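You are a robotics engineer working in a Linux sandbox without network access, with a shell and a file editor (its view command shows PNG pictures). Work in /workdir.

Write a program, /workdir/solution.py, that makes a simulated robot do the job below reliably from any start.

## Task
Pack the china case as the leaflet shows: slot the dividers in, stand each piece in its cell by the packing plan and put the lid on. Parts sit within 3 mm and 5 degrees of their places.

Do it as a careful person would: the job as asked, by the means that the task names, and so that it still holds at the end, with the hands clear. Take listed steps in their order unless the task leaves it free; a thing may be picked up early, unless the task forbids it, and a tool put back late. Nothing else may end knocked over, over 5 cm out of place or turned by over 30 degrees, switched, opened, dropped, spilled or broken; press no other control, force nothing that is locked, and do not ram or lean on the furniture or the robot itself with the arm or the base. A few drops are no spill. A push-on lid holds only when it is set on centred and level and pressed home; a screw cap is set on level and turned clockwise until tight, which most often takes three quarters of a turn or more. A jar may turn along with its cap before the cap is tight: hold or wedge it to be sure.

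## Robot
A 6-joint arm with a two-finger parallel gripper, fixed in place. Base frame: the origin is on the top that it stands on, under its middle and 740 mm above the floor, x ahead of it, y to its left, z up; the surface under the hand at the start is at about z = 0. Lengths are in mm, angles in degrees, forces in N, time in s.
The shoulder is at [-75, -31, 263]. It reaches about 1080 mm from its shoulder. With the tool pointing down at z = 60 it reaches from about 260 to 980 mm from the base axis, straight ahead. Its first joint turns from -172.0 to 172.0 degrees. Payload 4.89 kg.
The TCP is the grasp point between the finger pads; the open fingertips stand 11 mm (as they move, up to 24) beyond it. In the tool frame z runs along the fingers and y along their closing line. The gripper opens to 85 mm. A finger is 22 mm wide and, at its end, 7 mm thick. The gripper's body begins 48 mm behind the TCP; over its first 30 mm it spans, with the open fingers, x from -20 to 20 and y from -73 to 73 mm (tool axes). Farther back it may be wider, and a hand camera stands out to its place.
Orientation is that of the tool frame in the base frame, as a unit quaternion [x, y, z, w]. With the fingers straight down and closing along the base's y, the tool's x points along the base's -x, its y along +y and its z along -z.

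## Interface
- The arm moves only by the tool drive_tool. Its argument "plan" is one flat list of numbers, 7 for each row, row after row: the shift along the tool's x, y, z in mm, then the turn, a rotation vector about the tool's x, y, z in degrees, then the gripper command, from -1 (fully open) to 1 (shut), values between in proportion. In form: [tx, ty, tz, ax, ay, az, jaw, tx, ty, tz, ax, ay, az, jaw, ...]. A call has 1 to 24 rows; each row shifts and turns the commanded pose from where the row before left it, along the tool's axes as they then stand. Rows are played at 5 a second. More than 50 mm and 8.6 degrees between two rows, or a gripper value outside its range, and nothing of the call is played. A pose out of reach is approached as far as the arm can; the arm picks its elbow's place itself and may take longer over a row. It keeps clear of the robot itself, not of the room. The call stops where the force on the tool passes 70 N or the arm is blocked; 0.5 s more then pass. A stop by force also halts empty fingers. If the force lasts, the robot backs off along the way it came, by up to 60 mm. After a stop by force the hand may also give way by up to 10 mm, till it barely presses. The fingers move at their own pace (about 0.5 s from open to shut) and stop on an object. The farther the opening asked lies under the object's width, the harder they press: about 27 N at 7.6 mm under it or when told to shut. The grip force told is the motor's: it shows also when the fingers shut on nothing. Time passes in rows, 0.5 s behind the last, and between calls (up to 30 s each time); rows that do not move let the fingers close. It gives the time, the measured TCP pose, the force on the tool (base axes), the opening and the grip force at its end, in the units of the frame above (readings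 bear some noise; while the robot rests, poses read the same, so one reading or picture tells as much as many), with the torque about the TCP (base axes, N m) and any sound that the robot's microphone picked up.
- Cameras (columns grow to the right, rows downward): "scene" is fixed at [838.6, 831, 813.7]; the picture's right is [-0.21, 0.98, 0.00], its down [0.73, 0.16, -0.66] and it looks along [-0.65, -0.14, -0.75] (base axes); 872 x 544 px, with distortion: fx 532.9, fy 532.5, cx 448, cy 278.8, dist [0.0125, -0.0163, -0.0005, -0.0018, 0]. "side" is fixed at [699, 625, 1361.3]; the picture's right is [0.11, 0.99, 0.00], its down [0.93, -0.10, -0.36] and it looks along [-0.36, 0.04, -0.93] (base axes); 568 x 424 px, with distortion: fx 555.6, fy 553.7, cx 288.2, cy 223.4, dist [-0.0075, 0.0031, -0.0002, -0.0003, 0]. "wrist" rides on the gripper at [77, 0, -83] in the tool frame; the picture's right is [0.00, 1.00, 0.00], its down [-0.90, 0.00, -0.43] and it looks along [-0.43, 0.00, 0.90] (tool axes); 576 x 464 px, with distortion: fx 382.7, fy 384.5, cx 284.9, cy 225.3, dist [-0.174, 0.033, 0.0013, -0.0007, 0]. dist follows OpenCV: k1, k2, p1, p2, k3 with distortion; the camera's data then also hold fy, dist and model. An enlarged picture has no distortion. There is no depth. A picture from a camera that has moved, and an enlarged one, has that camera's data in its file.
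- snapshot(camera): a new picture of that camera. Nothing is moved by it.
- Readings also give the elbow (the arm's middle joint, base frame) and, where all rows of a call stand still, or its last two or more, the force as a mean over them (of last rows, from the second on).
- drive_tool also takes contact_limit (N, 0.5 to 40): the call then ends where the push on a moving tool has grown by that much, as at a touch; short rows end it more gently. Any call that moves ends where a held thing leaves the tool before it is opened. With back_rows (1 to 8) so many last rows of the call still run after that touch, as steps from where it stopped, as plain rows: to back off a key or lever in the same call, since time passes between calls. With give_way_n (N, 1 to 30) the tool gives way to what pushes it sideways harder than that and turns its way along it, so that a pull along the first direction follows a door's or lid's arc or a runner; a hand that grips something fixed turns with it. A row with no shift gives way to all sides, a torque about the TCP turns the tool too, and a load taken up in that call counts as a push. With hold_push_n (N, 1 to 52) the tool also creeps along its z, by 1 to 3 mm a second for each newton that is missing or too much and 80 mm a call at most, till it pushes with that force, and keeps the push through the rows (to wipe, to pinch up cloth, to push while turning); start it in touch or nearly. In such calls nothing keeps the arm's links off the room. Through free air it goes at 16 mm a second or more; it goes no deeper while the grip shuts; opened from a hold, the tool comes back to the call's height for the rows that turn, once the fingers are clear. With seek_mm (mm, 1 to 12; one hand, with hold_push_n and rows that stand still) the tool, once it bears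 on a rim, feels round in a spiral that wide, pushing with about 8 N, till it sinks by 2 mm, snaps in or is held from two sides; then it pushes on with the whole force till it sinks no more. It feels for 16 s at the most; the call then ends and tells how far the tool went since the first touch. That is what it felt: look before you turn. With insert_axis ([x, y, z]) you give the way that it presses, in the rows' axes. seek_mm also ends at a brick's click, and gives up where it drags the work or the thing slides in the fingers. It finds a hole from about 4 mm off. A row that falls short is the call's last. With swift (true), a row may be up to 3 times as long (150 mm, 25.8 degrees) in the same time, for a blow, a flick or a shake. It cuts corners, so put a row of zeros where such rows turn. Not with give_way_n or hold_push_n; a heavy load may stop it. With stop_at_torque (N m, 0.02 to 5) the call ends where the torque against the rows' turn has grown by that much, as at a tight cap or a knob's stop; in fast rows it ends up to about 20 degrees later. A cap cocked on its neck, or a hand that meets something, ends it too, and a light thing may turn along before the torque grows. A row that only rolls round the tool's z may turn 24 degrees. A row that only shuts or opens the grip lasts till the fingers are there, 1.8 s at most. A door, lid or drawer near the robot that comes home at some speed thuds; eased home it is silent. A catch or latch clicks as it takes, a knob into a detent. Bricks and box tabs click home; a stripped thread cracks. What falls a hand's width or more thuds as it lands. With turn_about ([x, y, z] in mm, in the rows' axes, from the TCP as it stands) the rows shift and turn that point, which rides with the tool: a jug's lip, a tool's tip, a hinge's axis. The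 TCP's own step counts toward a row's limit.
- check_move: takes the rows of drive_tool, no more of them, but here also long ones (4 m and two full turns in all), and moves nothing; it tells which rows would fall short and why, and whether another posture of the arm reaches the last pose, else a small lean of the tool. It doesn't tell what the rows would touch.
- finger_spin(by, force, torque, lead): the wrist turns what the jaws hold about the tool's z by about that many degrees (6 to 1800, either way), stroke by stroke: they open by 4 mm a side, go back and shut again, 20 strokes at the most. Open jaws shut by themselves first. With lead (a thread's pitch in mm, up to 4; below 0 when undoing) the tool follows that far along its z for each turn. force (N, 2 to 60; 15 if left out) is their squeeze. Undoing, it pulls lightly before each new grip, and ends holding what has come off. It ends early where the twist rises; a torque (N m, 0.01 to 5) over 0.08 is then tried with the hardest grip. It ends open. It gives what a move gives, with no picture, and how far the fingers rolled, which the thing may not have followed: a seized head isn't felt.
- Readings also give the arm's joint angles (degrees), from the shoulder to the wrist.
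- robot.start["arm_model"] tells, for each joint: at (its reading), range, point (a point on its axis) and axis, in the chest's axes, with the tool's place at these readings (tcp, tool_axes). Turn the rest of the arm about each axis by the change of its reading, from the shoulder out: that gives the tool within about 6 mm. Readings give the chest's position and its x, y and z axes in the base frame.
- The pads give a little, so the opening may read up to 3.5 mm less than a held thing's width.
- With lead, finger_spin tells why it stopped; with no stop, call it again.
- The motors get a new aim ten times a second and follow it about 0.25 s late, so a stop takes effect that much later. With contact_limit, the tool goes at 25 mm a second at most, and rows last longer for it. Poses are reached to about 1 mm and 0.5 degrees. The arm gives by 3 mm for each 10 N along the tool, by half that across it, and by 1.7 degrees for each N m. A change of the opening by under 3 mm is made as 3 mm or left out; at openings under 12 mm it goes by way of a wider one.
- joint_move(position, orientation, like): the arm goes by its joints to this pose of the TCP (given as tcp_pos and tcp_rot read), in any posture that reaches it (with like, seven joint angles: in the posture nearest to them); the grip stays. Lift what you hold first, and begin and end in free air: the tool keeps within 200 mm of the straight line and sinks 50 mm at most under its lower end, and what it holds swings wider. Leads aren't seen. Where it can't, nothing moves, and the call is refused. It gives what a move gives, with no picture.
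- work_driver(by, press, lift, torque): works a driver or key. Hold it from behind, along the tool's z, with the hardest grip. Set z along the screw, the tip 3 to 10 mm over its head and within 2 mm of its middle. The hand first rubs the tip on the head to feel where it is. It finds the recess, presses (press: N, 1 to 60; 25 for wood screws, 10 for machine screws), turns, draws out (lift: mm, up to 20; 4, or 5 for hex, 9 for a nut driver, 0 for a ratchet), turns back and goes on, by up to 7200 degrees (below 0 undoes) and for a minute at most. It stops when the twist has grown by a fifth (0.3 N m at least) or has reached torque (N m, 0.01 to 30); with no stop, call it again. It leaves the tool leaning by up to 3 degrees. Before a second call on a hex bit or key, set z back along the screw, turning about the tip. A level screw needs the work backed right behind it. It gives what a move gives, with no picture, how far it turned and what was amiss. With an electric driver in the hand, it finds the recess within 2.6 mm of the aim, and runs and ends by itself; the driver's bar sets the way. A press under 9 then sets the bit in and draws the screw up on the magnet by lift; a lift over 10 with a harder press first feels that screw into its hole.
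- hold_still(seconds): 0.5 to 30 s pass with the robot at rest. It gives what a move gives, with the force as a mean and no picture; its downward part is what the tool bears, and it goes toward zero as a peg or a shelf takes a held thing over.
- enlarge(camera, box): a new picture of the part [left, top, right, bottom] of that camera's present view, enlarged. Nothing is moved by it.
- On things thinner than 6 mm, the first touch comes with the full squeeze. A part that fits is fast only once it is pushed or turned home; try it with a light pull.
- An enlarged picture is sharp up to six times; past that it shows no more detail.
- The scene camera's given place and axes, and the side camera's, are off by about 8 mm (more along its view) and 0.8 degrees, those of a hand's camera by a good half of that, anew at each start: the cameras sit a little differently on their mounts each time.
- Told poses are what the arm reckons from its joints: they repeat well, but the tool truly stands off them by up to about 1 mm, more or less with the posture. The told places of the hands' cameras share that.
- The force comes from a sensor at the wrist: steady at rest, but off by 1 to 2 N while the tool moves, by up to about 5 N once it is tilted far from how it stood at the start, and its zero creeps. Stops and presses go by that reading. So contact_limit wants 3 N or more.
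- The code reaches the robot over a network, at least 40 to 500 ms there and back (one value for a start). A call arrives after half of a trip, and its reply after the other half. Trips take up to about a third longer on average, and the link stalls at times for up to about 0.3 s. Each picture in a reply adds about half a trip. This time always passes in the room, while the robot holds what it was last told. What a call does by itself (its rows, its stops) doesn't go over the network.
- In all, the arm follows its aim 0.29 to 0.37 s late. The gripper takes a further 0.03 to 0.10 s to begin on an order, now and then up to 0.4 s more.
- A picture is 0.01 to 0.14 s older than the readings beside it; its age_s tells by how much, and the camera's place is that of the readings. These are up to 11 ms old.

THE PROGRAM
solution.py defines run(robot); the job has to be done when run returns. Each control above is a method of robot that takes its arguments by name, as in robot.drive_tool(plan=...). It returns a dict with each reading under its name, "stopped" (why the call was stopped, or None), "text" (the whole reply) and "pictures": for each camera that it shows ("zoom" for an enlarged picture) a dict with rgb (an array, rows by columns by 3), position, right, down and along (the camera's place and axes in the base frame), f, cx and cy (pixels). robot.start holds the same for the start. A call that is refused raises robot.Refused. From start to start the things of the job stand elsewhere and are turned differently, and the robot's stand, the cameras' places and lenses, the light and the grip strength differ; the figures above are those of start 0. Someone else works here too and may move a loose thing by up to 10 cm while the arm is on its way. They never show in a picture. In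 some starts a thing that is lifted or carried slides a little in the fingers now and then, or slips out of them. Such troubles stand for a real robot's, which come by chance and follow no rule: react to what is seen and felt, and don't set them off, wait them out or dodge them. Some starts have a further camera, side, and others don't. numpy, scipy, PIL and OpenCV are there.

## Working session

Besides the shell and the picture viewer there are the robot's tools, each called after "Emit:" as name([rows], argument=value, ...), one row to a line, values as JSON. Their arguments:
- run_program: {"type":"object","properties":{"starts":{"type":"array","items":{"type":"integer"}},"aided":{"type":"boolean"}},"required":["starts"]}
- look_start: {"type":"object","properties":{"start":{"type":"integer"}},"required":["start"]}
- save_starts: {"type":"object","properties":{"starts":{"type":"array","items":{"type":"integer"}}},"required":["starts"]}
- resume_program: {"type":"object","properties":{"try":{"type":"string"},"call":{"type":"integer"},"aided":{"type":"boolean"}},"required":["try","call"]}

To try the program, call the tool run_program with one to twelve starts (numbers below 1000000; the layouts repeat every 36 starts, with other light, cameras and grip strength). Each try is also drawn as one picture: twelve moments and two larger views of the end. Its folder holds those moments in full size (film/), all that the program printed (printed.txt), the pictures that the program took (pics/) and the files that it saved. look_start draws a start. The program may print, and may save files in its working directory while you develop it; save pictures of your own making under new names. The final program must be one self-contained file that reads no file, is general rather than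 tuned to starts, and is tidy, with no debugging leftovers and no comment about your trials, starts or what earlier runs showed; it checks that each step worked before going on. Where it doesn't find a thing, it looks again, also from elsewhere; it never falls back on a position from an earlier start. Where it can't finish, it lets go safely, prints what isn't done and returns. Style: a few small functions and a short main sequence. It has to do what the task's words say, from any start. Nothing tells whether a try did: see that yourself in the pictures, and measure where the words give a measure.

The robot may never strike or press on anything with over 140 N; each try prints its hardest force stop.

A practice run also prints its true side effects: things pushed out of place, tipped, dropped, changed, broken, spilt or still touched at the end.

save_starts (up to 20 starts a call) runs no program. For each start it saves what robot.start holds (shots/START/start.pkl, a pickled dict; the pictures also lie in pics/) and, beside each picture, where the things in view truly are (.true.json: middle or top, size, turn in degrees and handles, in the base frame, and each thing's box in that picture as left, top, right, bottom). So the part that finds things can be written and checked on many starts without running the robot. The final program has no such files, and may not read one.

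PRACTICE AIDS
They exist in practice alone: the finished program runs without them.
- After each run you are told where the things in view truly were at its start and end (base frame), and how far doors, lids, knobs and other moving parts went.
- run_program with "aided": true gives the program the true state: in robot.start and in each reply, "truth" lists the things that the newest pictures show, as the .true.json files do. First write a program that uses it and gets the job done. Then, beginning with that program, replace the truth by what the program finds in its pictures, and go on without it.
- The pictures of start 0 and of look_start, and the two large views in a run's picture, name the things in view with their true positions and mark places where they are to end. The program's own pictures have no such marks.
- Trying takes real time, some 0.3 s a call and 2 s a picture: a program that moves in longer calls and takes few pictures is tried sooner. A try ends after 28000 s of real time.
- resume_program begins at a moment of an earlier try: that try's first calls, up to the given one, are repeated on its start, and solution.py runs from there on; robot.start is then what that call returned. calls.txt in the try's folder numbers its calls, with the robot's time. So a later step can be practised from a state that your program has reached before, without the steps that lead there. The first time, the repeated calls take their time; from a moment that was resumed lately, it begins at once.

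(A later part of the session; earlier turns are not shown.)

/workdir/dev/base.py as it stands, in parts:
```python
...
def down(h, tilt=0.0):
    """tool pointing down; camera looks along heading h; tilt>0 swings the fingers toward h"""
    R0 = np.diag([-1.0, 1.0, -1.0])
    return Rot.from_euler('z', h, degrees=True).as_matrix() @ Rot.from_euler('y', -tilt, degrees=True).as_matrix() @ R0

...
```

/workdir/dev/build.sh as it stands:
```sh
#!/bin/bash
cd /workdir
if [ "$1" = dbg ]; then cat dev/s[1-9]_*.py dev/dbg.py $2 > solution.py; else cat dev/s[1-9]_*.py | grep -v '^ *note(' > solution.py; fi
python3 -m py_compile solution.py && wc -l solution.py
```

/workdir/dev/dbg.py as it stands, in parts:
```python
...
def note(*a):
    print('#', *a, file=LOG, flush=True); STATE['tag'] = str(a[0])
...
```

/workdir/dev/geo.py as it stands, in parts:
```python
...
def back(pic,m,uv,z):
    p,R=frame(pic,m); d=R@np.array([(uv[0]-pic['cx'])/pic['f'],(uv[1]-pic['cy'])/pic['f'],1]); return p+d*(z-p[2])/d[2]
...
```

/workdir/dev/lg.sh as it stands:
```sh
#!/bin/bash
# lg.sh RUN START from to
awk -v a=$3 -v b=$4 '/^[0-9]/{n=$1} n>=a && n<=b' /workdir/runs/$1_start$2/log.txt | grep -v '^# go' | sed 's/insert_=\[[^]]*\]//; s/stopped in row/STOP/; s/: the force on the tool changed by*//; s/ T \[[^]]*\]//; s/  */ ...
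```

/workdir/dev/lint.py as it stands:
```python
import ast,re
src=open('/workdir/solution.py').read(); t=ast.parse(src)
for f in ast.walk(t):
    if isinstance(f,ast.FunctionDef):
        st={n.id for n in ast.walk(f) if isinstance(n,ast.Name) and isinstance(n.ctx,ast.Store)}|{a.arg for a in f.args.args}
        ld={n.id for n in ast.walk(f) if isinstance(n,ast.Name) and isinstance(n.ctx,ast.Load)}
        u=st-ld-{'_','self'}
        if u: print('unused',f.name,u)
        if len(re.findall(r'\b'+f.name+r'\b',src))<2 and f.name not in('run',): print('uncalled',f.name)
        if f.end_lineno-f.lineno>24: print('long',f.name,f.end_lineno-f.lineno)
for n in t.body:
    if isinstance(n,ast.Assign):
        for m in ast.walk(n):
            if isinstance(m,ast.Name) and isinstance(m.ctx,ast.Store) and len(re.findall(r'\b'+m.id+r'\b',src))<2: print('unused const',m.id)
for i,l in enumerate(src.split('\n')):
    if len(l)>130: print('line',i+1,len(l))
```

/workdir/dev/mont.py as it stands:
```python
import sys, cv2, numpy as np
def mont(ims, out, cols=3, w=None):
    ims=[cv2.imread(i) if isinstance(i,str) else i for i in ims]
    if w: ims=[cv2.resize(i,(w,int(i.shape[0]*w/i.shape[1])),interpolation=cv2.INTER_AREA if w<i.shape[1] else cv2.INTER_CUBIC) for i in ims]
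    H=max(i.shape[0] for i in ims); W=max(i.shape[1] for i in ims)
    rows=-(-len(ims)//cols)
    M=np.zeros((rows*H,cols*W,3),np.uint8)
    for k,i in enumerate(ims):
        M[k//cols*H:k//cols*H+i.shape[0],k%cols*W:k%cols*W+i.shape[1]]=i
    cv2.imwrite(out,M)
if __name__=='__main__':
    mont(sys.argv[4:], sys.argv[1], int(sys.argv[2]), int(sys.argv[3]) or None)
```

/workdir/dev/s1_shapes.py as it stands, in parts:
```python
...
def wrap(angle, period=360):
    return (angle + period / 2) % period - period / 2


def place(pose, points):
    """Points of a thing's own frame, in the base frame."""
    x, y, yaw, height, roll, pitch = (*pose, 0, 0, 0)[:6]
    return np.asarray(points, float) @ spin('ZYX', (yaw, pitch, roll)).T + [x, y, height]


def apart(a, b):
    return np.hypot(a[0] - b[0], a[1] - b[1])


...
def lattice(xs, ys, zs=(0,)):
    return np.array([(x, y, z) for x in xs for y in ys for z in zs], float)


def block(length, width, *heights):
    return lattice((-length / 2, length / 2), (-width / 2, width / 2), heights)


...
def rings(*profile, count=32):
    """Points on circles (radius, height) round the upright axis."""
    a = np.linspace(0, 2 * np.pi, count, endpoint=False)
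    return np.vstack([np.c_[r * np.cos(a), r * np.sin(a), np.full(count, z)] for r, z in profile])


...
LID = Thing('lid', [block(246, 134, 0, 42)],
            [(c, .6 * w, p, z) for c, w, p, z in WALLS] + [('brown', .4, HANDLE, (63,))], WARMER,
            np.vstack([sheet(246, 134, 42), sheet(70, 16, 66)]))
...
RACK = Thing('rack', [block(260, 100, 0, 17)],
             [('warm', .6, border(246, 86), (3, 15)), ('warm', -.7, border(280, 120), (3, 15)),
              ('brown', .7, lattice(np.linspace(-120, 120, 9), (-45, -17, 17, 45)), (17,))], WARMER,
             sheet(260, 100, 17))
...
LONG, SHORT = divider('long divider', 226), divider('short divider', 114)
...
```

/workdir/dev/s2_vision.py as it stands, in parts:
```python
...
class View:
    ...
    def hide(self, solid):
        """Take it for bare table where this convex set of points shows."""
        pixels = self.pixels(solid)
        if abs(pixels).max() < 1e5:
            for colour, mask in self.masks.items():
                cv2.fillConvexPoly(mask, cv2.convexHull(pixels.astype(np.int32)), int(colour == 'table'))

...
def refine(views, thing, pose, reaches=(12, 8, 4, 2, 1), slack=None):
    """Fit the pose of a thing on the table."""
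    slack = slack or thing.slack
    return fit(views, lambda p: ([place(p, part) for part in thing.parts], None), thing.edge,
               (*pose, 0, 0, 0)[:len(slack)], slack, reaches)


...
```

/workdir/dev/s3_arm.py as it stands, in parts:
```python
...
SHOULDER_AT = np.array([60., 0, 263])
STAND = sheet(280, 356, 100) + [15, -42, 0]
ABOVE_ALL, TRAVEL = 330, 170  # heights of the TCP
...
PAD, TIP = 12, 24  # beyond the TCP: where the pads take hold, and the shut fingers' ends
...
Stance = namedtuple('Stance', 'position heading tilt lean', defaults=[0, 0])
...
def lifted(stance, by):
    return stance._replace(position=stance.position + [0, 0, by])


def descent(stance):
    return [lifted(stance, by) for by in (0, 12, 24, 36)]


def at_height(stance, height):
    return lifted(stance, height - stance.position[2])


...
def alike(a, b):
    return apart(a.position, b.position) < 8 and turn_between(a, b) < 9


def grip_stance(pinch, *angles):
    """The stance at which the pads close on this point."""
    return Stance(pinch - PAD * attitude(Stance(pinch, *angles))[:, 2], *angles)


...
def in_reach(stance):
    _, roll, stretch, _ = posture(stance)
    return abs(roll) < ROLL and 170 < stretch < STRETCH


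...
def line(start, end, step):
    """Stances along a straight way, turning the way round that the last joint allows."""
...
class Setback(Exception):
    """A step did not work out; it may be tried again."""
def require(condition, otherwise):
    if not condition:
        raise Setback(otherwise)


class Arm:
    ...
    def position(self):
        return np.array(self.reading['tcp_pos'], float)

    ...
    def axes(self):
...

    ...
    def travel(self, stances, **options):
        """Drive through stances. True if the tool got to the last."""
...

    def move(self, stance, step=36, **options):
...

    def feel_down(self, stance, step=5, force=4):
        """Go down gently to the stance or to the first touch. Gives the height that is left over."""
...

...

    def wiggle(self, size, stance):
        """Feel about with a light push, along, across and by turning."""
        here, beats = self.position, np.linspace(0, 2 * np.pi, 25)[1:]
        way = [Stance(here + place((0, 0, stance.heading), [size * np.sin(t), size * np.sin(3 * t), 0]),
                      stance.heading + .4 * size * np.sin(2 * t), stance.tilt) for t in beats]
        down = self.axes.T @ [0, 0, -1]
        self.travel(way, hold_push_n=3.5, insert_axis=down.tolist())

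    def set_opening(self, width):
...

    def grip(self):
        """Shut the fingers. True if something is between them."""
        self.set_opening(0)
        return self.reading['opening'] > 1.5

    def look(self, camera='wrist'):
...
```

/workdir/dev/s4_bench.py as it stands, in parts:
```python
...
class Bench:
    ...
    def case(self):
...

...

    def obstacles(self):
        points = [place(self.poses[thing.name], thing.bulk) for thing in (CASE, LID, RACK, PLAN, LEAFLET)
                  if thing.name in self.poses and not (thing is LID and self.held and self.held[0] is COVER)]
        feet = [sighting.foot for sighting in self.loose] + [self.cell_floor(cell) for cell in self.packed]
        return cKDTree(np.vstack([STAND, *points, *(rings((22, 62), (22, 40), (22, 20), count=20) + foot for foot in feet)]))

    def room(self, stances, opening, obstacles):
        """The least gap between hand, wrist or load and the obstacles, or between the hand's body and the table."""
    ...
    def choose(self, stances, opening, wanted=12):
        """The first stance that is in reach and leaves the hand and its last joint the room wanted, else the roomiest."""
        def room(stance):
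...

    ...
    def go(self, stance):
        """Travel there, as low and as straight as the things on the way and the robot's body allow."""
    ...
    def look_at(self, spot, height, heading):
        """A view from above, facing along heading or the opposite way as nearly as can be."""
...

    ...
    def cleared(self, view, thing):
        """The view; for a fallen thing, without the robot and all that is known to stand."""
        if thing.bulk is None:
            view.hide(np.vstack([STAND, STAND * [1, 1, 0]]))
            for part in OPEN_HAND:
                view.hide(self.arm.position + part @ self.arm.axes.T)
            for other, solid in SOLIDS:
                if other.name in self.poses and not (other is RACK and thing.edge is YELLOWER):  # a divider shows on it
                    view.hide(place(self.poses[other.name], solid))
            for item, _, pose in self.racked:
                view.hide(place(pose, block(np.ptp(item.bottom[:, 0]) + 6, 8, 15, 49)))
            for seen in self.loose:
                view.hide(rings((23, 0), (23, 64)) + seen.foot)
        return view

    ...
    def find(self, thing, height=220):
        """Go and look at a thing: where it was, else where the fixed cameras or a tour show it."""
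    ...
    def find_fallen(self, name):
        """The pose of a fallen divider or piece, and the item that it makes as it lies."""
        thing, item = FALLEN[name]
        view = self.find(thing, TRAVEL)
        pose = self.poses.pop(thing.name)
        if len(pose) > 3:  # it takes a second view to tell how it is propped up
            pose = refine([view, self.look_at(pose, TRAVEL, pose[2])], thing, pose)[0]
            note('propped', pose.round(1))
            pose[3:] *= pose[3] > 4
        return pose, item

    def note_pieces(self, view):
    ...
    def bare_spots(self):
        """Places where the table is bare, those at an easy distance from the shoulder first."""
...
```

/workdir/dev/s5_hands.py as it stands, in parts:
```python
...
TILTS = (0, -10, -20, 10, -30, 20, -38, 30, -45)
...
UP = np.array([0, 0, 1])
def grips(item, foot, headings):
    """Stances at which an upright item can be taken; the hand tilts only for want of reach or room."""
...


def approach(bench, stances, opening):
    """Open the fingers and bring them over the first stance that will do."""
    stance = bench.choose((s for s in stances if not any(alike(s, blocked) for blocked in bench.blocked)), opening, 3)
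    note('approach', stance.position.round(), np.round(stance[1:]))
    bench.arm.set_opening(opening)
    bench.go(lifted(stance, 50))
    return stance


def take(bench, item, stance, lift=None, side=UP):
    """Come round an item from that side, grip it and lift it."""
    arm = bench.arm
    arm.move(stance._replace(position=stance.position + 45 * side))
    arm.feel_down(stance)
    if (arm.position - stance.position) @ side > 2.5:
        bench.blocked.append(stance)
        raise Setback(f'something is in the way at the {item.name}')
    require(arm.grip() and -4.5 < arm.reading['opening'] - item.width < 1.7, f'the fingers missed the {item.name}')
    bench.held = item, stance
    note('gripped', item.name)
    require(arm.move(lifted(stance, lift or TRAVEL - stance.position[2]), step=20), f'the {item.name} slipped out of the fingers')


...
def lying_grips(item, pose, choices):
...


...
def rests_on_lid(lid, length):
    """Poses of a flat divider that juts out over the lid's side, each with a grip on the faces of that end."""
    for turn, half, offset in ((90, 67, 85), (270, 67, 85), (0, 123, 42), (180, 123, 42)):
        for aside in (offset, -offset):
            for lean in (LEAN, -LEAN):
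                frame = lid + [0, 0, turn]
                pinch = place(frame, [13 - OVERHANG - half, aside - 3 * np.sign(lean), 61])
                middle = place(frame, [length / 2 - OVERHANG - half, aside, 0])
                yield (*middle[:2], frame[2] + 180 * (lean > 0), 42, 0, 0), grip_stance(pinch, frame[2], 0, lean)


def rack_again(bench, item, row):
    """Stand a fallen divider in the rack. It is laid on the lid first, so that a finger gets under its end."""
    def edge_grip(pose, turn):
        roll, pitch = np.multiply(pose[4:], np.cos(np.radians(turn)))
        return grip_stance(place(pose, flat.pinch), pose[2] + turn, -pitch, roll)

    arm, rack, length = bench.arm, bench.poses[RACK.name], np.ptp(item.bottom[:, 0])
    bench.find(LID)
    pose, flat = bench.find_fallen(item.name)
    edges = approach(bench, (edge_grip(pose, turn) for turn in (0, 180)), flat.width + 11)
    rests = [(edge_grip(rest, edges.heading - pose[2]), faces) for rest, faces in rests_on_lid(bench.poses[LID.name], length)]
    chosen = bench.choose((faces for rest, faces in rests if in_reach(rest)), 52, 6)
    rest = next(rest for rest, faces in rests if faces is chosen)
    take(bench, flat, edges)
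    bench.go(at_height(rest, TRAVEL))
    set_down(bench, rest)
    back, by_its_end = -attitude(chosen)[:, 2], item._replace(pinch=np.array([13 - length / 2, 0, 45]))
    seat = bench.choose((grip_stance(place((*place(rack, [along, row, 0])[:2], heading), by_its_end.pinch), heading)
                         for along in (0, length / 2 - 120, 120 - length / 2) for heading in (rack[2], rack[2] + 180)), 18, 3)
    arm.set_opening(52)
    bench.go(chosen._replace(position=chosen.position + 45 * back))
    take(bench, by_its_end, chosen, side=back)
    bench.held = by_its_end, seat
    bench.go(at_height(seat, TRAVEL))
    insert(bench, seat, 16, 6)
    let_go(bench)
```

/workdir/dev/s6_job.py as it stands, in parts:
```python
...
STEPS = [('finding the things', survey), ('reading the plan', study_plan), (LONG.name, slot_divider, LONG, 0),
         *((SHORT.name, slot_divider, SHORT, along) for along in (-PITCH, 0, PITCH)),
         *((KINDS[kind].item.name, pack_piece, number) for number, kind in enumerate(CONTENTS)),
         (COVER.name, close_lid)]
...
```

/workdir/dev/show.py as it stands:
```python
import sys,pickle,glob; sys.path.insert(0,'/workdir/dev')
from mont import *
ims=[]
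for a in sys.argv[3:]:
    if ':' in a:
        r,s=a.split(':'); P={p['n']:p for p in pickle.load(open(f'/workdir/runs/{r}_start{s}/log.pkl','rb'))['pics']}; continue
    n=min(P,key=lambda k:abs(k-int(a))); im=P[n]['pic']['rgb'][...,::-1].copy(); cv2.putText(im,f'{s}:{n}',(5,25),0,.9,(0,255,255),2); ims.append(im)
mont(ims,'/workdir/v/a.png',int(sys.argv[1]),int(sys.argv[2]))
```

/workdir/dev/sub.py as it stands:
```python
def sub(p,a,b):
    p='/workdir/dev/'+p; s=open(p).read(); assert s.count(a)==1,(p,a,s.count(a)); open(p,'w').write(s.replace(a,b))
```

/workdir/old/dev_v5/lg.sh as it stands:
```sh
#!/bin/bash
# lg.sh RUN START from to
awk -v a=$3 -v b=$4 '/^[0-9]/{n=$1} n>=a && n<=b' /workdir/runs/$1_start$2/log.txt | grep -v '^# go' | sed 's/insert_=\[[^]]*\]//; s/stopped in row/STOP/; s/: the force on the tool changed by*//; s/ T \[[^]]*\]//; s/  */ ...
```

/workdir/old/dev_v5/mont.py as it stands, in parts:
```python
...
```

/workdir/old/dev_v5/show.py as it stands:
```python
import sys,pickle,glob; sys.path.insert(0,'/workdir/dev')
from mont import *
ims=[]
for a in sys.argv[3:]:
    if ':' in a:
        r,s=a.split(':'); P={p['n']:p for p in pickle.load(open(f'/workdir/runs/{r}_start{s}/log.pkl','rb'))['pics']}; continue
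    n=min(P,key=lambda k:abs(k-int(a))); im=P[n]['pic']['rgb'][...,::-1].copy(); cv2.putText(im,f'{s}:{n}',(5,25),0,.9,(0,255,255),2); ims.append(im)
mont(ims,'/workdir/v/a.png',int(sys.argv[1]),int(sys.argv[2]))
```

```bash
cd /workdir; grep -B2 "passed it" runs/032_start20/log.txt | sed 's/ T \[[^]]*\]//; s/  */ /g' | cut -c1-140; echo; dev/lg.sh 032 20 343 353 140 | tail -6; echo; dev/lg.sh 032 7 119 127 140; dev/lg.sh 032 0 602 609 140 | tail -3;  python3 dev/show.py 4 400 032:7 118 032:0 600 032:9 343 032:16 117 032:20 343 386 032:2 85 032:14 224
```

```text
393 t501 r1 [424.9 60.1 84.6] h59.9 F [-0.1, -0.5, 0.2] o 53.2 
394 t504 r9 contact=4 [424.8 60.1 39.5] h59.9 F [0.4, 0.0, 0.0] o 53.2 
395 t505 r1 [424.8 59.1 43.6] h59.6 F [-1.1, -0.6, -1.1] o 0.0 stopped in row 1: the force on the tool passed its | short divider [ 4.7 3.7 
--
478 t581 r1 [421.1 60.9 84.3] h60.5 F [0.2, 0.3, 0.2] o 53.2 
479 t584 r9 contact=4 [421.4 61.3 40.1] h61.0 F [0.3, 0.5, -0.2] o 53.2 
480 t585 r1 [420.7 60.8 43.3] h61.0 F [-0.9, -0.6, -0.1] o 0.0 stopped in row 1: the force on the tool passed its | short divider [ 2. 13.3 
--
575 t684 r1 [401.5 69.5 82.5] h55.8 F [0.0, 0.3, 0.2] o 52.8 
576 t687 r9 contact=4 [401.7 70.6 37.2] h56.3 F [-0.3, -0.5, 0.2] o 52.8 
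577 t688 r1 [401.4 70.1 41.6] h56.4 F [-1.4, -1.3, -0.9] o 0.0 stopped in row 1: the force on the tool passed its | short divider [ 3.6 16.1

348 t456 r3 [586.3 -42.8 170.3] h-69.5 F [0.0, -0.1, 0.3] o 53.2 
349 t458 r3 [586.6 -43.2 82.2] h-69.4 F [-0.5, -0.1, 0.4] o 53.2 
351 t459 r1 [586.5 -43.3 78.1] h-68.8 F [0.0, 0.0, 0.5] o 53.2 
352 t462 r10 contact=4 [587. -43.3 32.5] h-69.3 F [-0.2, 0.3, 0.8] o 53.2 
353 t463 r1 [587.5 -43.6 36.2] h-69.3 F [0.7, 0.6, 8.4] o 0.0 | short divider [ -3. -17.6 -24.2] yaw -1 tilt 94
# SETBACK the fingers missed the short divider

120 t133 r1 [526.4 190.6 170.2] h-50.9 F [-1.1, 0.3, -0.7] o 52.7 
122 t139 r24 [527. 191.9 170.4] h121.6 F [-1.2, 0.5, -0.7] o 52.7 
123 t140 r1 [527.1 191.9 170.3] h128.8 F [-1.2, 0.5, -1.1] o 52.7 
124 t141 r3 [527.4 192.2 71.4] h128.8 F [-1.3, -0.2, 0.3] o 52.7 
126 t143 r1 [527.1 191.9 67.8] h128.8 F [-1.2, 0.2, -0.2] o 52.7 
127 t145 r10 contact=4 [526.9 191.8 42.2] h128.8 F [-1.4, 0.3, -1.0] o 52.7 STOP 8 
# SETBACK something is in the way at the long divider
608 t672 r1 [-33.6 409.1 66.6] h-130.1 F [0.2, -0.9, 0.1] o 52.9 
609 t674 r9 contact=4 [-34.6 408.8 41.3] h-130.1 F [0.9, -1.0, 2.2] o 52.9 STOP 7 
# SETBACK something is in the way at the short divider
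```

View /workdir/v/a.png

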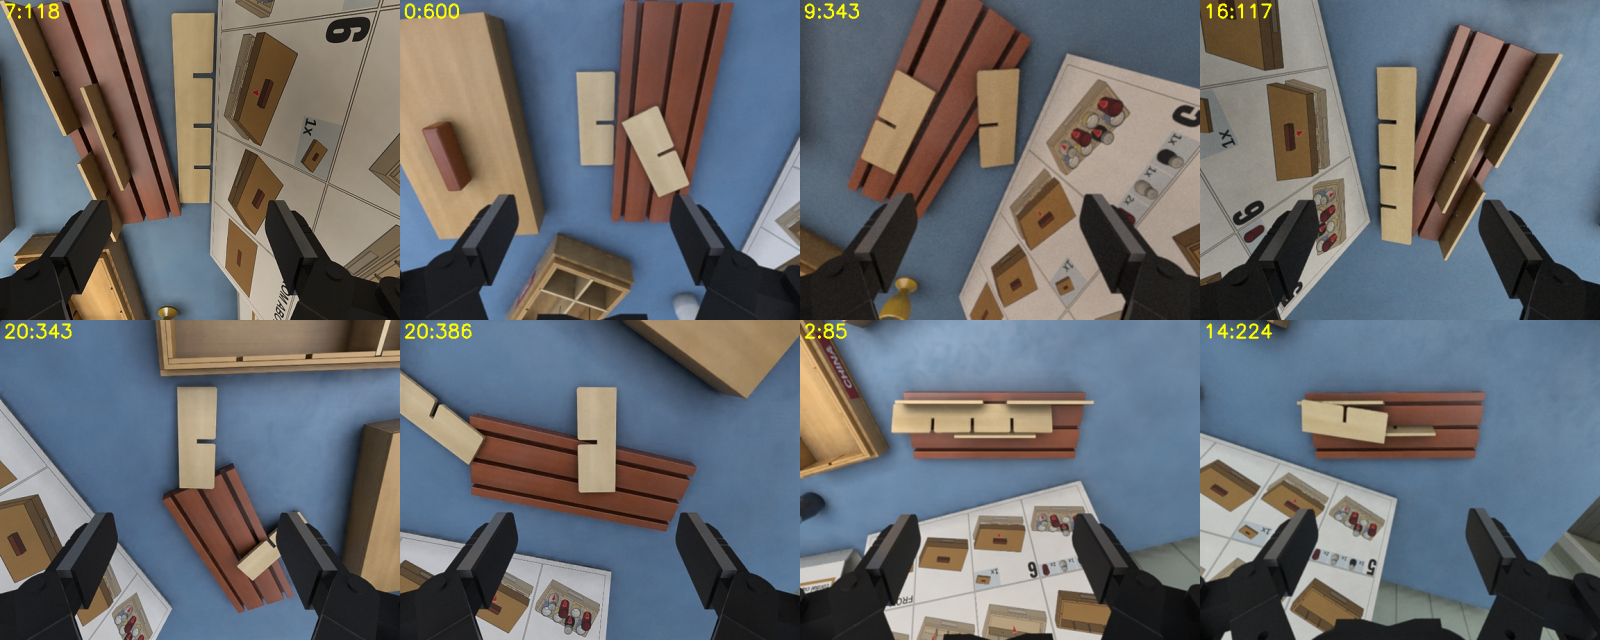

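```bash
cd /workdir; python3 - <<'E'
exec(open('/workdir/dev/sub.py').read())
sub('s4_bench.py','''        view = self.find(thing, TRAVEL)
        pose = self.poses.pop(thing.name)
        if len(pose) > 3:  # it takes a second view to tell how it is propped up
            pose = refine([view, self.look_at(pose, TRAVEL, pose[2])], thing, pose)[0]
            note('propped', pose.round(1))
            pose[3:] *= pose[3] > 4
        return pose, item
''','''        self.find(thing, TRAVEL)
        note('propped', self.poses[thing.name].round(1))
        return self.poses.pop(thing.name), item
''')
sub('s4_bench.py','''            for item, _, pose in self.racked:
                view.hide(place(pose, block(np.ptp(item.bottom[:, 0]) + 6, 8, 15, 49)))
''','''            for faces in self.racked_faces():
                view.hide(faces)
''')
sub('s4_bench.py','''    def obstacles(self):
''','''    def racked_faces(self):
        return [place(pose, lattice(np.linspace(-.51, .51, 24) * np.ptp(item.bottom[:, 0]), (-3, 3), (16, 32, 48)))
                for item, _, pose in self.racked]

    def obstacles(self):
''')
sub('s4_bench.py','''        return cKDTree(np.vstack([STAND, *points, *(rings((22, 62), (22, 40), (22, 20), count=20) + foot for foot in feet)]))
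''','''        pieces = [rings((22, 62), (22, 40), (22, 20), count=20) + foot for foot in feet]
        return cKDTree(np.vstack([STAND, *points, *pieces, *self.racked_faces()]))
''')
sub('s3_arm.py','''        down = self.axes.T @ [0, 0, -1]
        self.travel(way, hold_push_n=3.5, insert_axis=down.tolist())
''','''        self.rub(way)
''')
sub('s3_arm.py','''    def wiggle(self, size, stance):
        """Feel about with a light push, along, across and by turning."""
''','''    def rub(self, stances):
        """Drive through stances with a light push downward."""
        self.travel(stances, hold_push_n=3.5, insert_axis=(self.axes.T @ [0, 0, -1]).tolist())

    def wiggle(self, size, stance):
        """Feel about along, across and by turning."""
''')
sub('s3_arm.py','''    def grip(self):
        """Shut the fingers. True if something is between them."""
        self.set_opening(0)
        return self.reading['opening'] > 1.5
''','''    def grip(self, least=0):
        """Shut the fingers, no further than this. True if something is between them."""
        self.set_opening(least)
        return self.reading['opening'] > least + 1.5
''')
sub('s5_hands.py','''    require(arm.grip() and -4.5''','''    least = item.width - 12 if stance.position[2] < TIP + 2 else 0  # shut, the fingers would reach into the table
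    require(arm.grip(least) and -4.5''')
sub('s5_hands.py','''def approach(bench, stances, opening):
    """Open the fingers and bring them over the first stance that will do."""
    stance = bench.choose((s for s in stances if not any(alike(s, blocked) for blocked in bench.blocked)), opening, 3)
''','''def untried(bench, stances):
    return (s for s in stances if not any(alike(s, blocked) for blocked in bench.blocked))


def approach(bench, stances, opening):
    """Open the fingers and bring them over the first stance that will do."""
    stance = bench.choose(untried(bench, stances), opening, 3)
''')
s=open('/workdir/dev/s5_hands.py').read()
a=s.index('def rack_again'); b=s.index("    chosen = bench.choose((faces for rest")
s=s[:a]+'''def drag_clear(bench, flat, pose):
    """Draw a fallen divider to a bare spot with the fingertips, by the way that rubs least on other things."""
    def rubbing(spot):
        shifts = np.linspace(0, (spot - face) * [1, 1, 0], int(apart(spot, face) / 15) + 2)
        overlap = np.maximum(14 - obstacles.query(outline + shifts[:, None], distance_upper_bound=14)[0], 0)
        return overlap.sum() + 4 * overlap[-1].sum() + len(shifts)

    arm, obstacles, face = bench.arm, bench.obstacles(), place(pose, [0, 0, 4])
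    outline = np.vstack([place(pose[:3], flat.bottom) + [0, 0, face[2] + up] for up in (12, 38)])
    spots = [spot for spot in bench.bare_spots() if 350 < apart(spot, SHOULDER_AT) < 850]
    require(spots, 'there is no bare spot on the table')
    shift = (min(spots, key=rubbing) - face) * [1, 1, 0]
    note('drag', shift.round())
    stances = (grip_stance(face + (TIP - PAD) * UP, pose[2] + turn, tilt) for tilt in TILTS for turn in (0, 180, 90, -90))
    stance = approach(bench, (s for s in stances if in_reach(s._replace(position=s.position + shift))), 0)
    arm.feel_down(lifted(stance, -10))
    arm.rub(line(arm.stance, arm.stance._replace(position=arm.position + shift), 5))
    arm.move(at_height(arm.stance, TRAVEL), step=20)


def lay_free(bench, item):
    """Bring a fallen divider to lie flat with room by its edges. Gives its pose, the item that it makes and its grips."""
    for _ in range(5):
        pose, flat = bench.find_fallen(item.name)
        obstacles = bench.obstacles()
        edges = [s for s in untried(bench, lying_grips(flat, pose[:3], [(0,), (180,)]))
                 if in_reach(at_height(s, TRAVEL)) and bench.room(descent(s), flat.width + 11, obstacles) > 6]
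        if edges and pose[3] < 6:
            return pose, flat, edges
        drag_clear(bench, flat, pose)
    raise Setback(f'the {item.name} lies where the fingers cannot get round it')


def rack_again(bench, item, row):
    """Stand a fallen divider in the rack. It is laid on the lid first, so that a finger gets under its end."""
    arm, length = bench.arm, np.ptp(item.bottom[:, 0])
    bench.find(LID)
    pose, flat, edges = lay_free(bench, item)
    rack, edges = bench.poses[RACK.name], approach(bench, edges, flat.width + 11)
    rests = [(lying_grips(flat, rest, [(edges.heading - pose[2],)])[0], faces)
             for rest, faces in rests_on_lid(bench.poses[LID.name], length)]
'''+s[b:]
s=s.replace("frame[2] + 180 * (lean > 0), 42, 0, 0)","frame[2] + 180 * (lean > 0), 42)")
s=s.replace("obstacles.query(outline + shifts","obstacles.query(edge + shifts").replace("    outline = np.vstack([place(pose[:3]","    edge = np.vstack([place(pose[:3]")
open('/workdir/dev/s5_hands.py','w').write(s)
E
cat > dev/x_rack.py <<'E'
# practice: let the long and the last short divider fall over the rack, three times each
STEPS[:] = STEPS[:6]
_take, DROPPED = take, []
def take(bench, item, stance, **k):
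    _take(bench, item, stance, **k)
    key = len(bench.fitted)
    if (item is LONG or item is SHORT) and DROPPED.count(key) < (1, 0, 0, 2)[key]:
        DROPPED.append(key); arm = bench.arm; rng = np.random.default_rng(int(abs(bench.case[0] / 3)) + len(DROPPED))
        rack = bench.poses[RACK.name]; back = place((0, 0, -rack[2]), (stance.position - [*rack[:2], 0]))
        opts = (Stance(place(rack, [back[0] + rng.uniform(-40, 40), back[1] + rng.uniform(-30, 30), TRAVEL]), stance.heading + rng.uniform(-25, 25), stance.tilt, rng.uniform(-8, 8)) for _ in range(20))
        bench.go(bench.choose(opts, 20)); arm.set_opening(20); arm.robot.hold_still(seconds=1)
        bench.held = None; arm.set_opening(85); bench.look_at(rack, 260, rack[2] + 90)
        note('SETBACK-truth', [(t['name'][0], place((0, 0, -rack[2]), np.array(t['centre']) - [*rack[:2], 0]).round().tolist(), round(wrap(t['yaw'] - rack[2], 180)), t['tilt'])
                               for t in arm.robot.pics[-1]['truth'] if t['name'].endswith('divider') and (t['tilt'] > 11 or t['centre'][2] not in (26, 29))])
        raise Setback('TEST drop')
E
cat > dev/rk.sh <<'E'
#!/bin/bash
r=$1; shift
for s in "$@"; do echo == $s; awk '/^[0-9]/{n=$1} /^# (SETB|propped|drag|pressed)|Traceback|Error|passed it/{print n, $0}' /workdir/runs/${r}_start$s/log.txt | grep -v "TEST drop" | sed 's/  */ /g; s/ # / /; s/SETBACK-*//; s/\.0,/,/g; s/\.[0-9]*//g; s/propped/at/' | cut -c1-70 | head -${MAXL:-22} | tr '\n' ';'; echo; done
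E
chmod +x dev/rk.sh; dev/build.sh; python3 dev/lint.py; dev/build.sh dbg dev/x_rack.py
```

```text
1400 solution.py
long fit 29
1487 solution.py
```

Emit:
run_program(starts=[0,7,9,16,20,22], aided=true)

```text
start 0: the program ran to its end; ended at 943 s after 1545 calls; force stops 0; side effects: none; picture: runs/033_start0/film.png
truly, at the start (base frame, mm): china case middle [216.0, 609.0, 25.0], turned 21.0 degrees; long divider middle [-112.0, 492.0, 26.0], turned 47.0 degrees; short divider middle [-110.0, 391.0, 26.0], turned 47.0 degrees; short divider middle [-11.0, 499.0, 26.0], turned 47.0 degrees; short divider middle [-86.0, 469.0, 26.0], turned 47.0 degrees; egg cup middle [431.0, 762.0, 31.0], turned -52.0 degrees; egg cup middle [463.0, 902.0, 31.0], turned -154.0 degrees; egg cup middle [390.0, 708.0, 31.0], turned 134.0 degrees; egg cup middle [311.0, 931.0, 31.0], turned -59.0 degrees; cordial cup middle [354.0, 818.0, 32.0], turned -110.0 degrees; cordial cup middle [529.0, 834.0, 32.0], turned -7.0 degrees; salt shaker middle [65.0, 776.0, 33.0], turned -26.0 degrees; pepper shaker middle [176.0, 841.0, 33.0], turned 147.0 degrees; china case lid middle [93.0, 326.0, 33.0], turned 53.0 degrees; divider rack middle [-86.0, 469.0, 9.0], turned 47.0 degrees; leaflet middle [-183.0, 749.0, 133.0], turned 45.0 degrees
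truly, at the end (base frame, mm): china case middle [216.0, 609.0, 25.0], turned 21.0 degrees; long divider middle [-98.0, 482.0, 24.0], turned 47.0 degrees; short divider middle [-110.0, 391.0, 26.0], turned 47.0 degrees; short divider middle [-11.0, 499.0, 26.0], turned 47.0 degrees; short divider middle [-83.0, 465.0, 30.0], turned 47.0 degrees; egg cup middle [431.0, 762.0, 31.0], turned -52.0 degrees; egg cup middle [463.0, 902.0, 31.0], turned -154.0 degrees; egg cup middle [390.0, 708.0, 31.0], turned 134.0 degrees; egg cup middle [311.0, 931.0, 31.0], turned -59.0 degrees; cordial cup middle [354.0, 818.0, 32.0], turned -110.0 degrees; cordial cup middle [529.0, 834.0, 32.0], turned -7.0 degrees; salt shaker middle [65.0, 776.0, 33.0], turned -26.0 degrees; pepper shaker middle [176.0, 841.0, 33.0], turned 147.0 degrees; china case lid middle [93.0, 326.0, 33.0], turned 53.0 degrees
Stopped, as the fallen long divider is not to be seen. Not done: long divider, short divider, short divider, short divider.

start 7: the program ran to its end; ended at 1374 s after 1051 calls; force stops 1, the hardest at 70 N; side effects: none; picture: runs/033_start7/film.png
truly, at the start (base frame, mm): china case middle [578.0, -140.0, 25.0], turned -45.0 degrees; long divider middle [484.0, 157.0, 26.0], turned -40.0 degrees; short divider middle [383.0, 151.0, 26.0], turned -40.0 degrees; short divider middle [494.0, 56.0, 26.0], turned -40.0 degrees; short divider middle [461.0, 130.0, 26.0], turned -40.0 degrees; egg cup middle [470.0, -215.0, 31.0], turned 22.0 degrees; egg cup middle [647.0, -357.0, 31.0], turned 4.0 degrees; egg cup middle [858.0, -399.0, 31.0], turned -29.0 degrees; egg cup middle [723.0, -131.0, 31.0], turned -33.0 degrees; cordial cup middle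 [789.0, -261.0, 32.0], turned -15.0 degrees; cordial cup middle [820.0, -136.0, 32.0], turned -175.0 degrees; salt shaker middle [907.0, -243.0, 33.0], turned 135.0 degrees; pepper shaker middle [911.0, -347.0, 33.0], turned 18.0 degrees; china case lid middle [308.0, -17.0, 33.0], turned -66.0 degrees
truly, at the end (base frame, mm): china case middle [577.0, -141.0, 25.0], turned -45.0 degrees; long divider middle [578.0, -140.0, 29.0], turned -45.0 degrees; short divider middle [538.0, -101.0, 29.0], turned 44.0 degrees; short divider middle [391.0, -77.0, 44.0], turned 24.0 degrees; short divider middle [577.0, -140.0, 29.0], turned 45.0 degrees; egg cup middle [470.0, -215.0, 31.0], turned 22.0 degrees; egg cup middle [647.0, -357.0, 31.0], turned 4.0 degrees; egg cup middle [858.0, -399.0, 31.0], turned -29.0 degrees; egg cup middle [723.0, -131.0, 31.0], turned -33.0 degrees; cordial cup middle [789.0, -261.0, 32.0], turned -15.0 degrees; cordial cup middle [820.0, -136.0, 32.0], turned -175.0 degrees; salt shaker middle [907.0, -243.0, 33.0], turned 135.0 degrees; pepper shaker middle [911.0, -347.0, 33.0], turned 18.0 degrees; china case lid middle [309.0, -19.0, 33.0], turned -66.0 degrees
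Stopped, as the fallen short divider is not to be seen. Not done: short divider.

start 9: the program ran to its end; ended at 1950 s after 1543 calls; force stops 5, the hardest at 70 N; side effects: none; picture: runs/033_start9/film.png
truly, at the start (base frame, mm): china case middle [568.0, -203.0, 25.0], turned 19.0 degrees; long divider middle [511.0, 139.0, 26.0], turned -56.0 degrees; short divider middle [412.0, 161.0, 26.0], turned -56.0 degrees; short divider middle [493.0, 39.0, 26.0], turned -56.0 degrees; short divider middle [481.0, 120.0, 26.0], turned -56.0 degrees; egg cup middle [596.0, -428.0, 31.0], turned -37.0 degrees; egg cup middle [795.0, -320.0, 31.0], turned 140.0 degrees; egg cup middle [930.0, -379.0, 31.0], turned -37.0 degrees; egg cup middle [711.0, -77.0, 31.0], turned -76.0 degrees; cordial cup middle [836.0, -247.0, 32.0], turned -174.0 degrees; cordial cup middle [675.0, -323.0, 32.0], turned 75.0 degrees; salt shaker middle [824.0, -463.0, 33.0], turned -77.0 degrees; pepper shaker middle [1014.0, -367.0, 33.0], turned -51.0 degrees; china case lid middle [293.0, -27.0, 33.0], turned -38.0 degrees
truly, at the end (base frame, mm): china case middle [248.0, -400.0, 25.0], turned 28.0 degrees; long divider middle [248.0, -400.0, 29.0], turned 28.0 degrees; short divider middle [199.0, -426.0, 29.0], turned -62.0 degrees; short divider middle [248.0, -400.0, 29.0], turned 118.0 degrees; short divider middle [535.0, -23.0, 15.0], turned -26.0 degrees; egg cup middle [596.0, -428.0, 31.0], turned -37.0 degrees; egg cup middle [801.0, -325.0, 31.0], turned 145.0 degrees; egg cup middle [930.0, -379.0, 31.0], turned -37.0 degrees; egg cup middle [660.0, -94.0, 31.0], turned -142.0 degrees; cordial cup middle [836.0, -247.0, 32.0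], turned -174.0 degrees; cordial cup middle [675.0, -324.0, 32.0], turned 73.0 degrees; salt shaker middle [824.0, -463.0, 33.0], turned -77.0 degrees; pepper shaker middle [1014.0, -367.0, 33.0], turned -51.0 degrees; china case lid middle [293.0, -27.0, 33.0], turned -38.0 degrees; divider rack middle [481.0, 119.0, 9.0], turned -56.0 degrees; leaflet middle [689.0, 209.0, 133.0], turned -44.0 degrees
Stopped, as the short divider lies where the fingers cannot get round it. Not done: short divider.

start 16: the program ran to its end; ended at 658 s after 573 calls; force stops 0; side effects: none; picture: runs/033_start16/film.png
truly, at the start (base frame, mm): china case middle [585.0, -261.0, 25.0], turned -179.0 degrees; long divider middle [854.0, -426.0, 26.0], turned 155.0 degrees; short divider middle [950.0, -393.0, 26.0], turned 155.0 degrees; short divider middle [817.0, -332.0, 26.0], turned 155.0 degrees; short divider middle [869.0, -394.0, 26.0], turned 155.0 degrees; egg cup middle [652.0, -142.0, 31.0], turned 159.0 degrees; egg cup middle [323.0, -311.0, 31.0], turned -99.0 degrees; egg cup middle [188.0, -274.0, 31.0], turned -117.0 degrees; egg cup middle [447.0, -454.0, 31.0], turned 136.0 degrees; cordial cup middle [478.0, -100.0, 32.0], turned -175.0 degrees; cordial cup middle [250.0, -17.0, 32.0], turned -59.0 degrees; salt shaker middle [251.0, -397.0, 33.0], turned 39.0 degrees; pepper shaker middle [137.0, -370.0, 33.0], turned 164.0 degrees; china case lid middle [901.0, -99.0, 33.0], turned 176.0 degrees; packing plan middle [284.0, -598.0, 113.0], turned 172.0 degrees
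truly, at the end (base frame, mm): china case middle [585.0, -261.0, 25.0], turned -179.0 degrees; long divider middle [569.0, -283.0, 33.0], turned 5.0 degrees; short divider middle [950.0, -393.0, 26.0], turned 155.0 degrees; short divider middle [817.0, -332.0, 26.0], turned 155.0 degrees; short divider middle [870.0, -392.0, 26.0], turned 155.0 degrees; egg cup middle [652.0, -142.0, 31.0], turned 159.0 degrees; egg cup middle [323.0, -311.0, 31.0], turned -99.0 degrees; egg cup middle [188.0, -274.0, 31.0], turned -117.0 degrees; egg cup middle [447.0, -454.0, 31.0], turned 136.0 degrees; cordial cup middle [478.0, -100.0, 32.0], turned -175.0 degrees; cordial cup middle [250.0, -17.0, 32.0], turned -59.0 degrees; salt shaker middle [251.0, -397.0, 33.0], turned 39.0 degrees; pepper shaker middle [137.0, -370.0, 33.0], turned 164.0 degrees; china case lid middle [901.0, -99.0, 33.0], turned 176.0 degrees; packing plan middle [284.0, -598.0, 113.0], turned 172.0 degrees
Stopped, as the fallen long divider is not to be seen. Not done: long divider, short divider, short divider, short divider.

start 20: the program ran to its end; ended at 1324 s after 970 calls; force stops 0; side effects: none; picture: runs/033_start20/film.png
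truly, at the start (base frame, mm): china case middle [548.0, -203.0, 25.0], turned 22.0 degrees; long divider middle [498.0, 125.0, 26.0], turned -44.0 degrees; short divider middle [396.0, 126.0, 26.0], turned -44.0 degrees; short divider middle [501.0, 24.0, 26.0], turned -44.0 degrees; short divider middle [473.0, 100.0, 26.0], turned -44.0 degrees; egg cup middle [827.0, -471.0, 31.0], turned 48.0 degrees; egg cup middle [931.0, -376.0, 31.0], turned 19.0 degrees; egg cup middle [689.0, -355.0, 31.0], turned -7.0 degrees; egg cup middle [811.0, -98.0, 31.0], turned -11.0 degrees; cordial cup middle [745.0, -218.0, 32.0], turned -123.0 degrees; cordial cup middle [577.0, -475.0, 32.0], turned -76.0 degrees; salt shaker middle [820.0, -296.0, 33.0], turned 4.0 degrees; pepper shaker middle [778.0, -539.0, 33.0], turned -115.0 degrees; china case lid middle [290.0, -50.0, 33.0], turned -60.0 degrees
truly, at the end (base frame, mm): china case middle [548.0, -201.0, 25.0], turned 22.0 degrees; long divider middle [548.0, -202.0, 29.0], turned 22.0 degrees; short divider middle [497.0, -222.0, 29.0], turned -68.0 degrees; short divider middle [620.0, 22.0, 13.0], turned -67.0 degrees; short divider middle [549.0, -202.0, 29.0], turned -68.0 degrees; egg cup middle [827.0, -471.0, 31.0], turned 48.0 degrees; egg cup middle [931.0, -376.0, 31.0], turned 19.0 degrees; egg cup middle [689.0, -355.0, 31.0], turned -7.0 degrees; egg cup middle [811.0, -98.0, 31.0], turned -11.0 degrees; cordial cup middle [745.0, -218.0, 32.0], turned -123.0 degrees; cordial cup middle [577.0, -475.0, 32.0], turned -76.0 degrees; salt shaker middle [820.0, -296.0, 33.0], turned 4.0 degrees; pepper shaker middle [778.0, -539.0, 33.0], turned -115.0 degrees; china case lid middle [290.0, -50.0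, 33.0], turned -60.0 degrees; leaflet middle [735.0, 185.0, 133.0], turned -45.0 degrees; divider rack middle [476.0, 104.0, 9.0], turned -43.0 degrees
Stopped, as the short divider lies where the fingers cannot get round it. Not done: short divider.

start 22: the program ran to its end; ended at 1513 s after 1371 calls; force stops 0; side effects: none; picture: runs/033_start22/film.png
truly, at the start (base frame, mm): china case middle [691.0, 165.0, 25.0], turned -46.0 degrees; long divider middle [929.0, 245.0, 26.0], turned -148.0 degrees; short divider middle [955.0, 343.0, 26.0], turned -148.0 degrees; short divider middle [830.0, 267.0, 26.0], turned -148.0 degrees; short divider middle [911.0, 275.0, 26.0], turned -148.0 degrees; egg cup middle [420.0, 38.0, 31.0], turned -50.0 degrees; egg cup middle [423.0, -299.0, 31.0], turned -105.0 degrees; egg cup middle [229.0, -64.0, 31.0], turned -80.0 degrees; egg cup middle [330.0, 68.0, 31.0], turned 75.0 degrees; cordial cup middle [499.0, -59.0, 32.0], turned -91.0 degrees; cordial cup middle [552.0, 112.0, 32.0], turned 47.0 degrees; salt shaker middle [272.0, -158.0, 33.0], turned -37.0 degrees; pepper shaker middle [589.0, 24.0, 33.0], turned -45.0 degrees; china case lid middle [768.0, 462.0, 33.0], turned -161.0 degrees
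truly, at the end (base frame, mm): china case middle [666.0, 152.0, 25.0], turned -34.0 degrees; long divider middle [666.0, 152.0, 29.0], turned -34.0 degrees; short divider middle [675.0, 488.0, 44.0], turned 108.0 degrees; short divider middle [621.0, 184.0, 29.0], turned -124.0 degrees; short divider middle [666.0, 153.0, 29.0], turned -124.0 degrees; egg cup middle [420.0, 38.0, 31.0], turned -50.0 degrees; egg cup middle [423.0, -299.0, 31.0], turned -105.0 degrees; egg cup middle [229.0, -64.0, 31.0], turned -80.0 degrees; egg cup middle [330.0, 68.0, 31.0], turned 75.0 degrees; cordial cup middle [499.0, -59.0, 32.0], turned -91.0 degrees; cordial cup middle [552.0, 112.0, 32.0], turned 47.0 degrees; salt shaker middle [272.0, -158.0, 33.0], turned -37.0 degrees; pepper shaker middle [589.0, 24.0, 33.0], turned -45.0 degrees; china case lid middle [772.0, 484.0, 33.0], turned -170.0 degrees; divider rack middle [832.0, 358.0, 9.0], turned -177.0 degrees; leaflet middle [988.0, 62.0, 133.0], turned -135.0 degrees
Stopped, as the fallen short divider is not to be seen. Not done: short divider.
```

```bash
cd /workdir; dev/rk.sh 033 0 7 9 16 20 22
```

```text
== 0
93 truth [('l', [1, 19, 25], 0, 65)];181  the fallen long divider is not to be seen;218 at [-96 483 227 24 25 0];219 drag [-168 -23 -0];311 at [-95 482 227 25 18 0 ];312 drag [-170 -22 -0];406 at [-96 482 227 23 24 0];407 drag [-168 -23 -0];502 at [-95 481 227 24 16 0];503 drag [-170 -21 -0];636  the fallen long divider is not to be seen;673 at [-96 482 227 23 23 0];674 drag [-168 -22 -0];766 at [-96 482 227 23 22 0];767 drag [-169 -23 -0];909  the fallen long divider is not to be seen;951 at [-96 482 227 23 21 0];952 drag [-168 -22 -0];1086  the fallen long divider is not to be seen;1123 at [-96 482 227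 23 22 0];1124 drag [-169 -22 -0];1262  the fallen long divider is not to be seen;
== 7
87 truth [('l', [-27, -52, 19], -14, 69)];130 at [510 153 304 19 -24 -9];131 drag [-173 211 -0];147 at [393 318 143 0 -5 0];213 at [507 171 300 12 -15 -4];214 drag [-140 164 -0];229 at [398 303 310 0 -5 0];308 pressed -0;352 pressed -0;395 pressed -0;424 truth [('s', [-55, 93, 2], -14, 90)];460 at [444 10 130 -0 4 -0];461 drag [ -76 -274 -0];468 468 t693 r24 hold_pu=3 insert_=[0, -0, 0] [435 -17 27] h94 F [-1, ;484 at [442 4 128 -0 4 0];557 truth [('s', [-34, -74, 2], 1, 90)];584 at [520 155 145 0 -5 0];585 drag [-152 181 -0];602 at [417 288 145 0 -5 0];632  something is in the way at the short divider;735  the fallen short divider is not to be seen;849  the fallen short divider is not to be seen;
== 9
85 truth [('l', [3, -88, 10], 8, 79)];113 at [551 167 -48 8 10 2];114 drag [ 254 -264 -0];131 at [780 -66 312 0 0 0];132 drag [-515 -331 -0];143 143 t171 r24 hold_pu=3 insert_=[-0, 0, 0] [ 367 -327 32] h-47 F [-;150 at [ 723 -113 -76 0 0 -0 ];151 drag [ 22 -283 -0];167 at [ 742 -373 283 0 0 -0 ];177  the long divider slipped out of the fingers;214 at [ 722 -377 277 -0 3 -0];226  the arm was stopped on its way, or lost its load;255 at [ 397 -134 50 0 3 -0];256 drag [ 78 -23 -0];270 at [ 459 -156 67 -0 3 -0];352 pressed -0;401 pressed -0;446 pressed -0;477 truth [('s', [2, 64, 12], 0, 118)];513 at [428 83 124 13 -10 0 ];514 drag [ 47 -180 -0];540 at [422 79 304 8 31 -0 ];
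== 16
85 truth [('l', [-48, 21, 19], 5, 90)];132 at [ 903 -436 340 17 0 0 ];133 drag [-228 11 -0];155 at [ 822 -445 155 30 -31 -0];156 drag [-146 22 -0];183 at [ 834 -443 335 8 31 0];184 drag [-308 20 -0];208 at [ 824 -442 335 8 -4 -0];209 drag [-299 16 -0];225 at [ 579 -436 335 0 4 -0];303 pressed 25;303  the long divider is not home;323 pressed 24;323  the long divider is not home;344 pressed -3;344  the long divider is not home;415  the fallen long divider is not to be seen;492  the fallen long divider is not to be seen;569  the fallen long divider is not to be seen;
== 20
86 truth [('l', [44, -9, 34], 0, 37)];110  something is in the way at the long divider;134  something is in the way at the long divider;159  something is in the way at the long divider;208 pressed -0;253 pressed -0;296 pressed -0;326 truth [('s', [-50, -6, 19], -18, 90)];403 at [517 76 299 17 -3 0];404 drag [139 -40 -0];419 at [553 64 299 16 4 0];420 drag [103 -58 -0];434 at [606 37 298 14 -5 12];435 drag [109 -60 -0];450 at [606 37 299 14 -6 12];451 drag [109 -60 -0];466 at [607 36 298 13 -6 12];467 drag [108 -60 -0];476  the short divider lies where the fingers cannot get round it;504 at [605 35 299 13 -1 11];505 drag [110 -59 -0];520 at [608 36 298 13 -6 11];
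== 22
91 truth [('l', [4, -37, 19], -15, 90)];122 at [936 239 16 16 4 -0];123 drag [-380 85 -0];194  the fallen long divider is not to be seen;229 at [823 262 5 11 0 -0];230 drag [-268 62 -0];251 at [750 262 341 16 5 -0];252 drag [-254 62 -0];273 at [685 279 332 11 9 -5];274 drag [-218 45 -0];294 at [628 292 329 -0 5 -0];295 drag [-192 32 -0];311 at [467 330 346 -0 -5 0];364  the case has moved;422 pressed -0;468  the short divider does not go into its slots;531 pressed -0;567  the short divider does not go into its slots;633 pressed -0;663 truth [('s', [77, 68, 12], 1, 119)];690 at [914 395 376 7 -29 -0];691 drag [-387 -103 -0];
```

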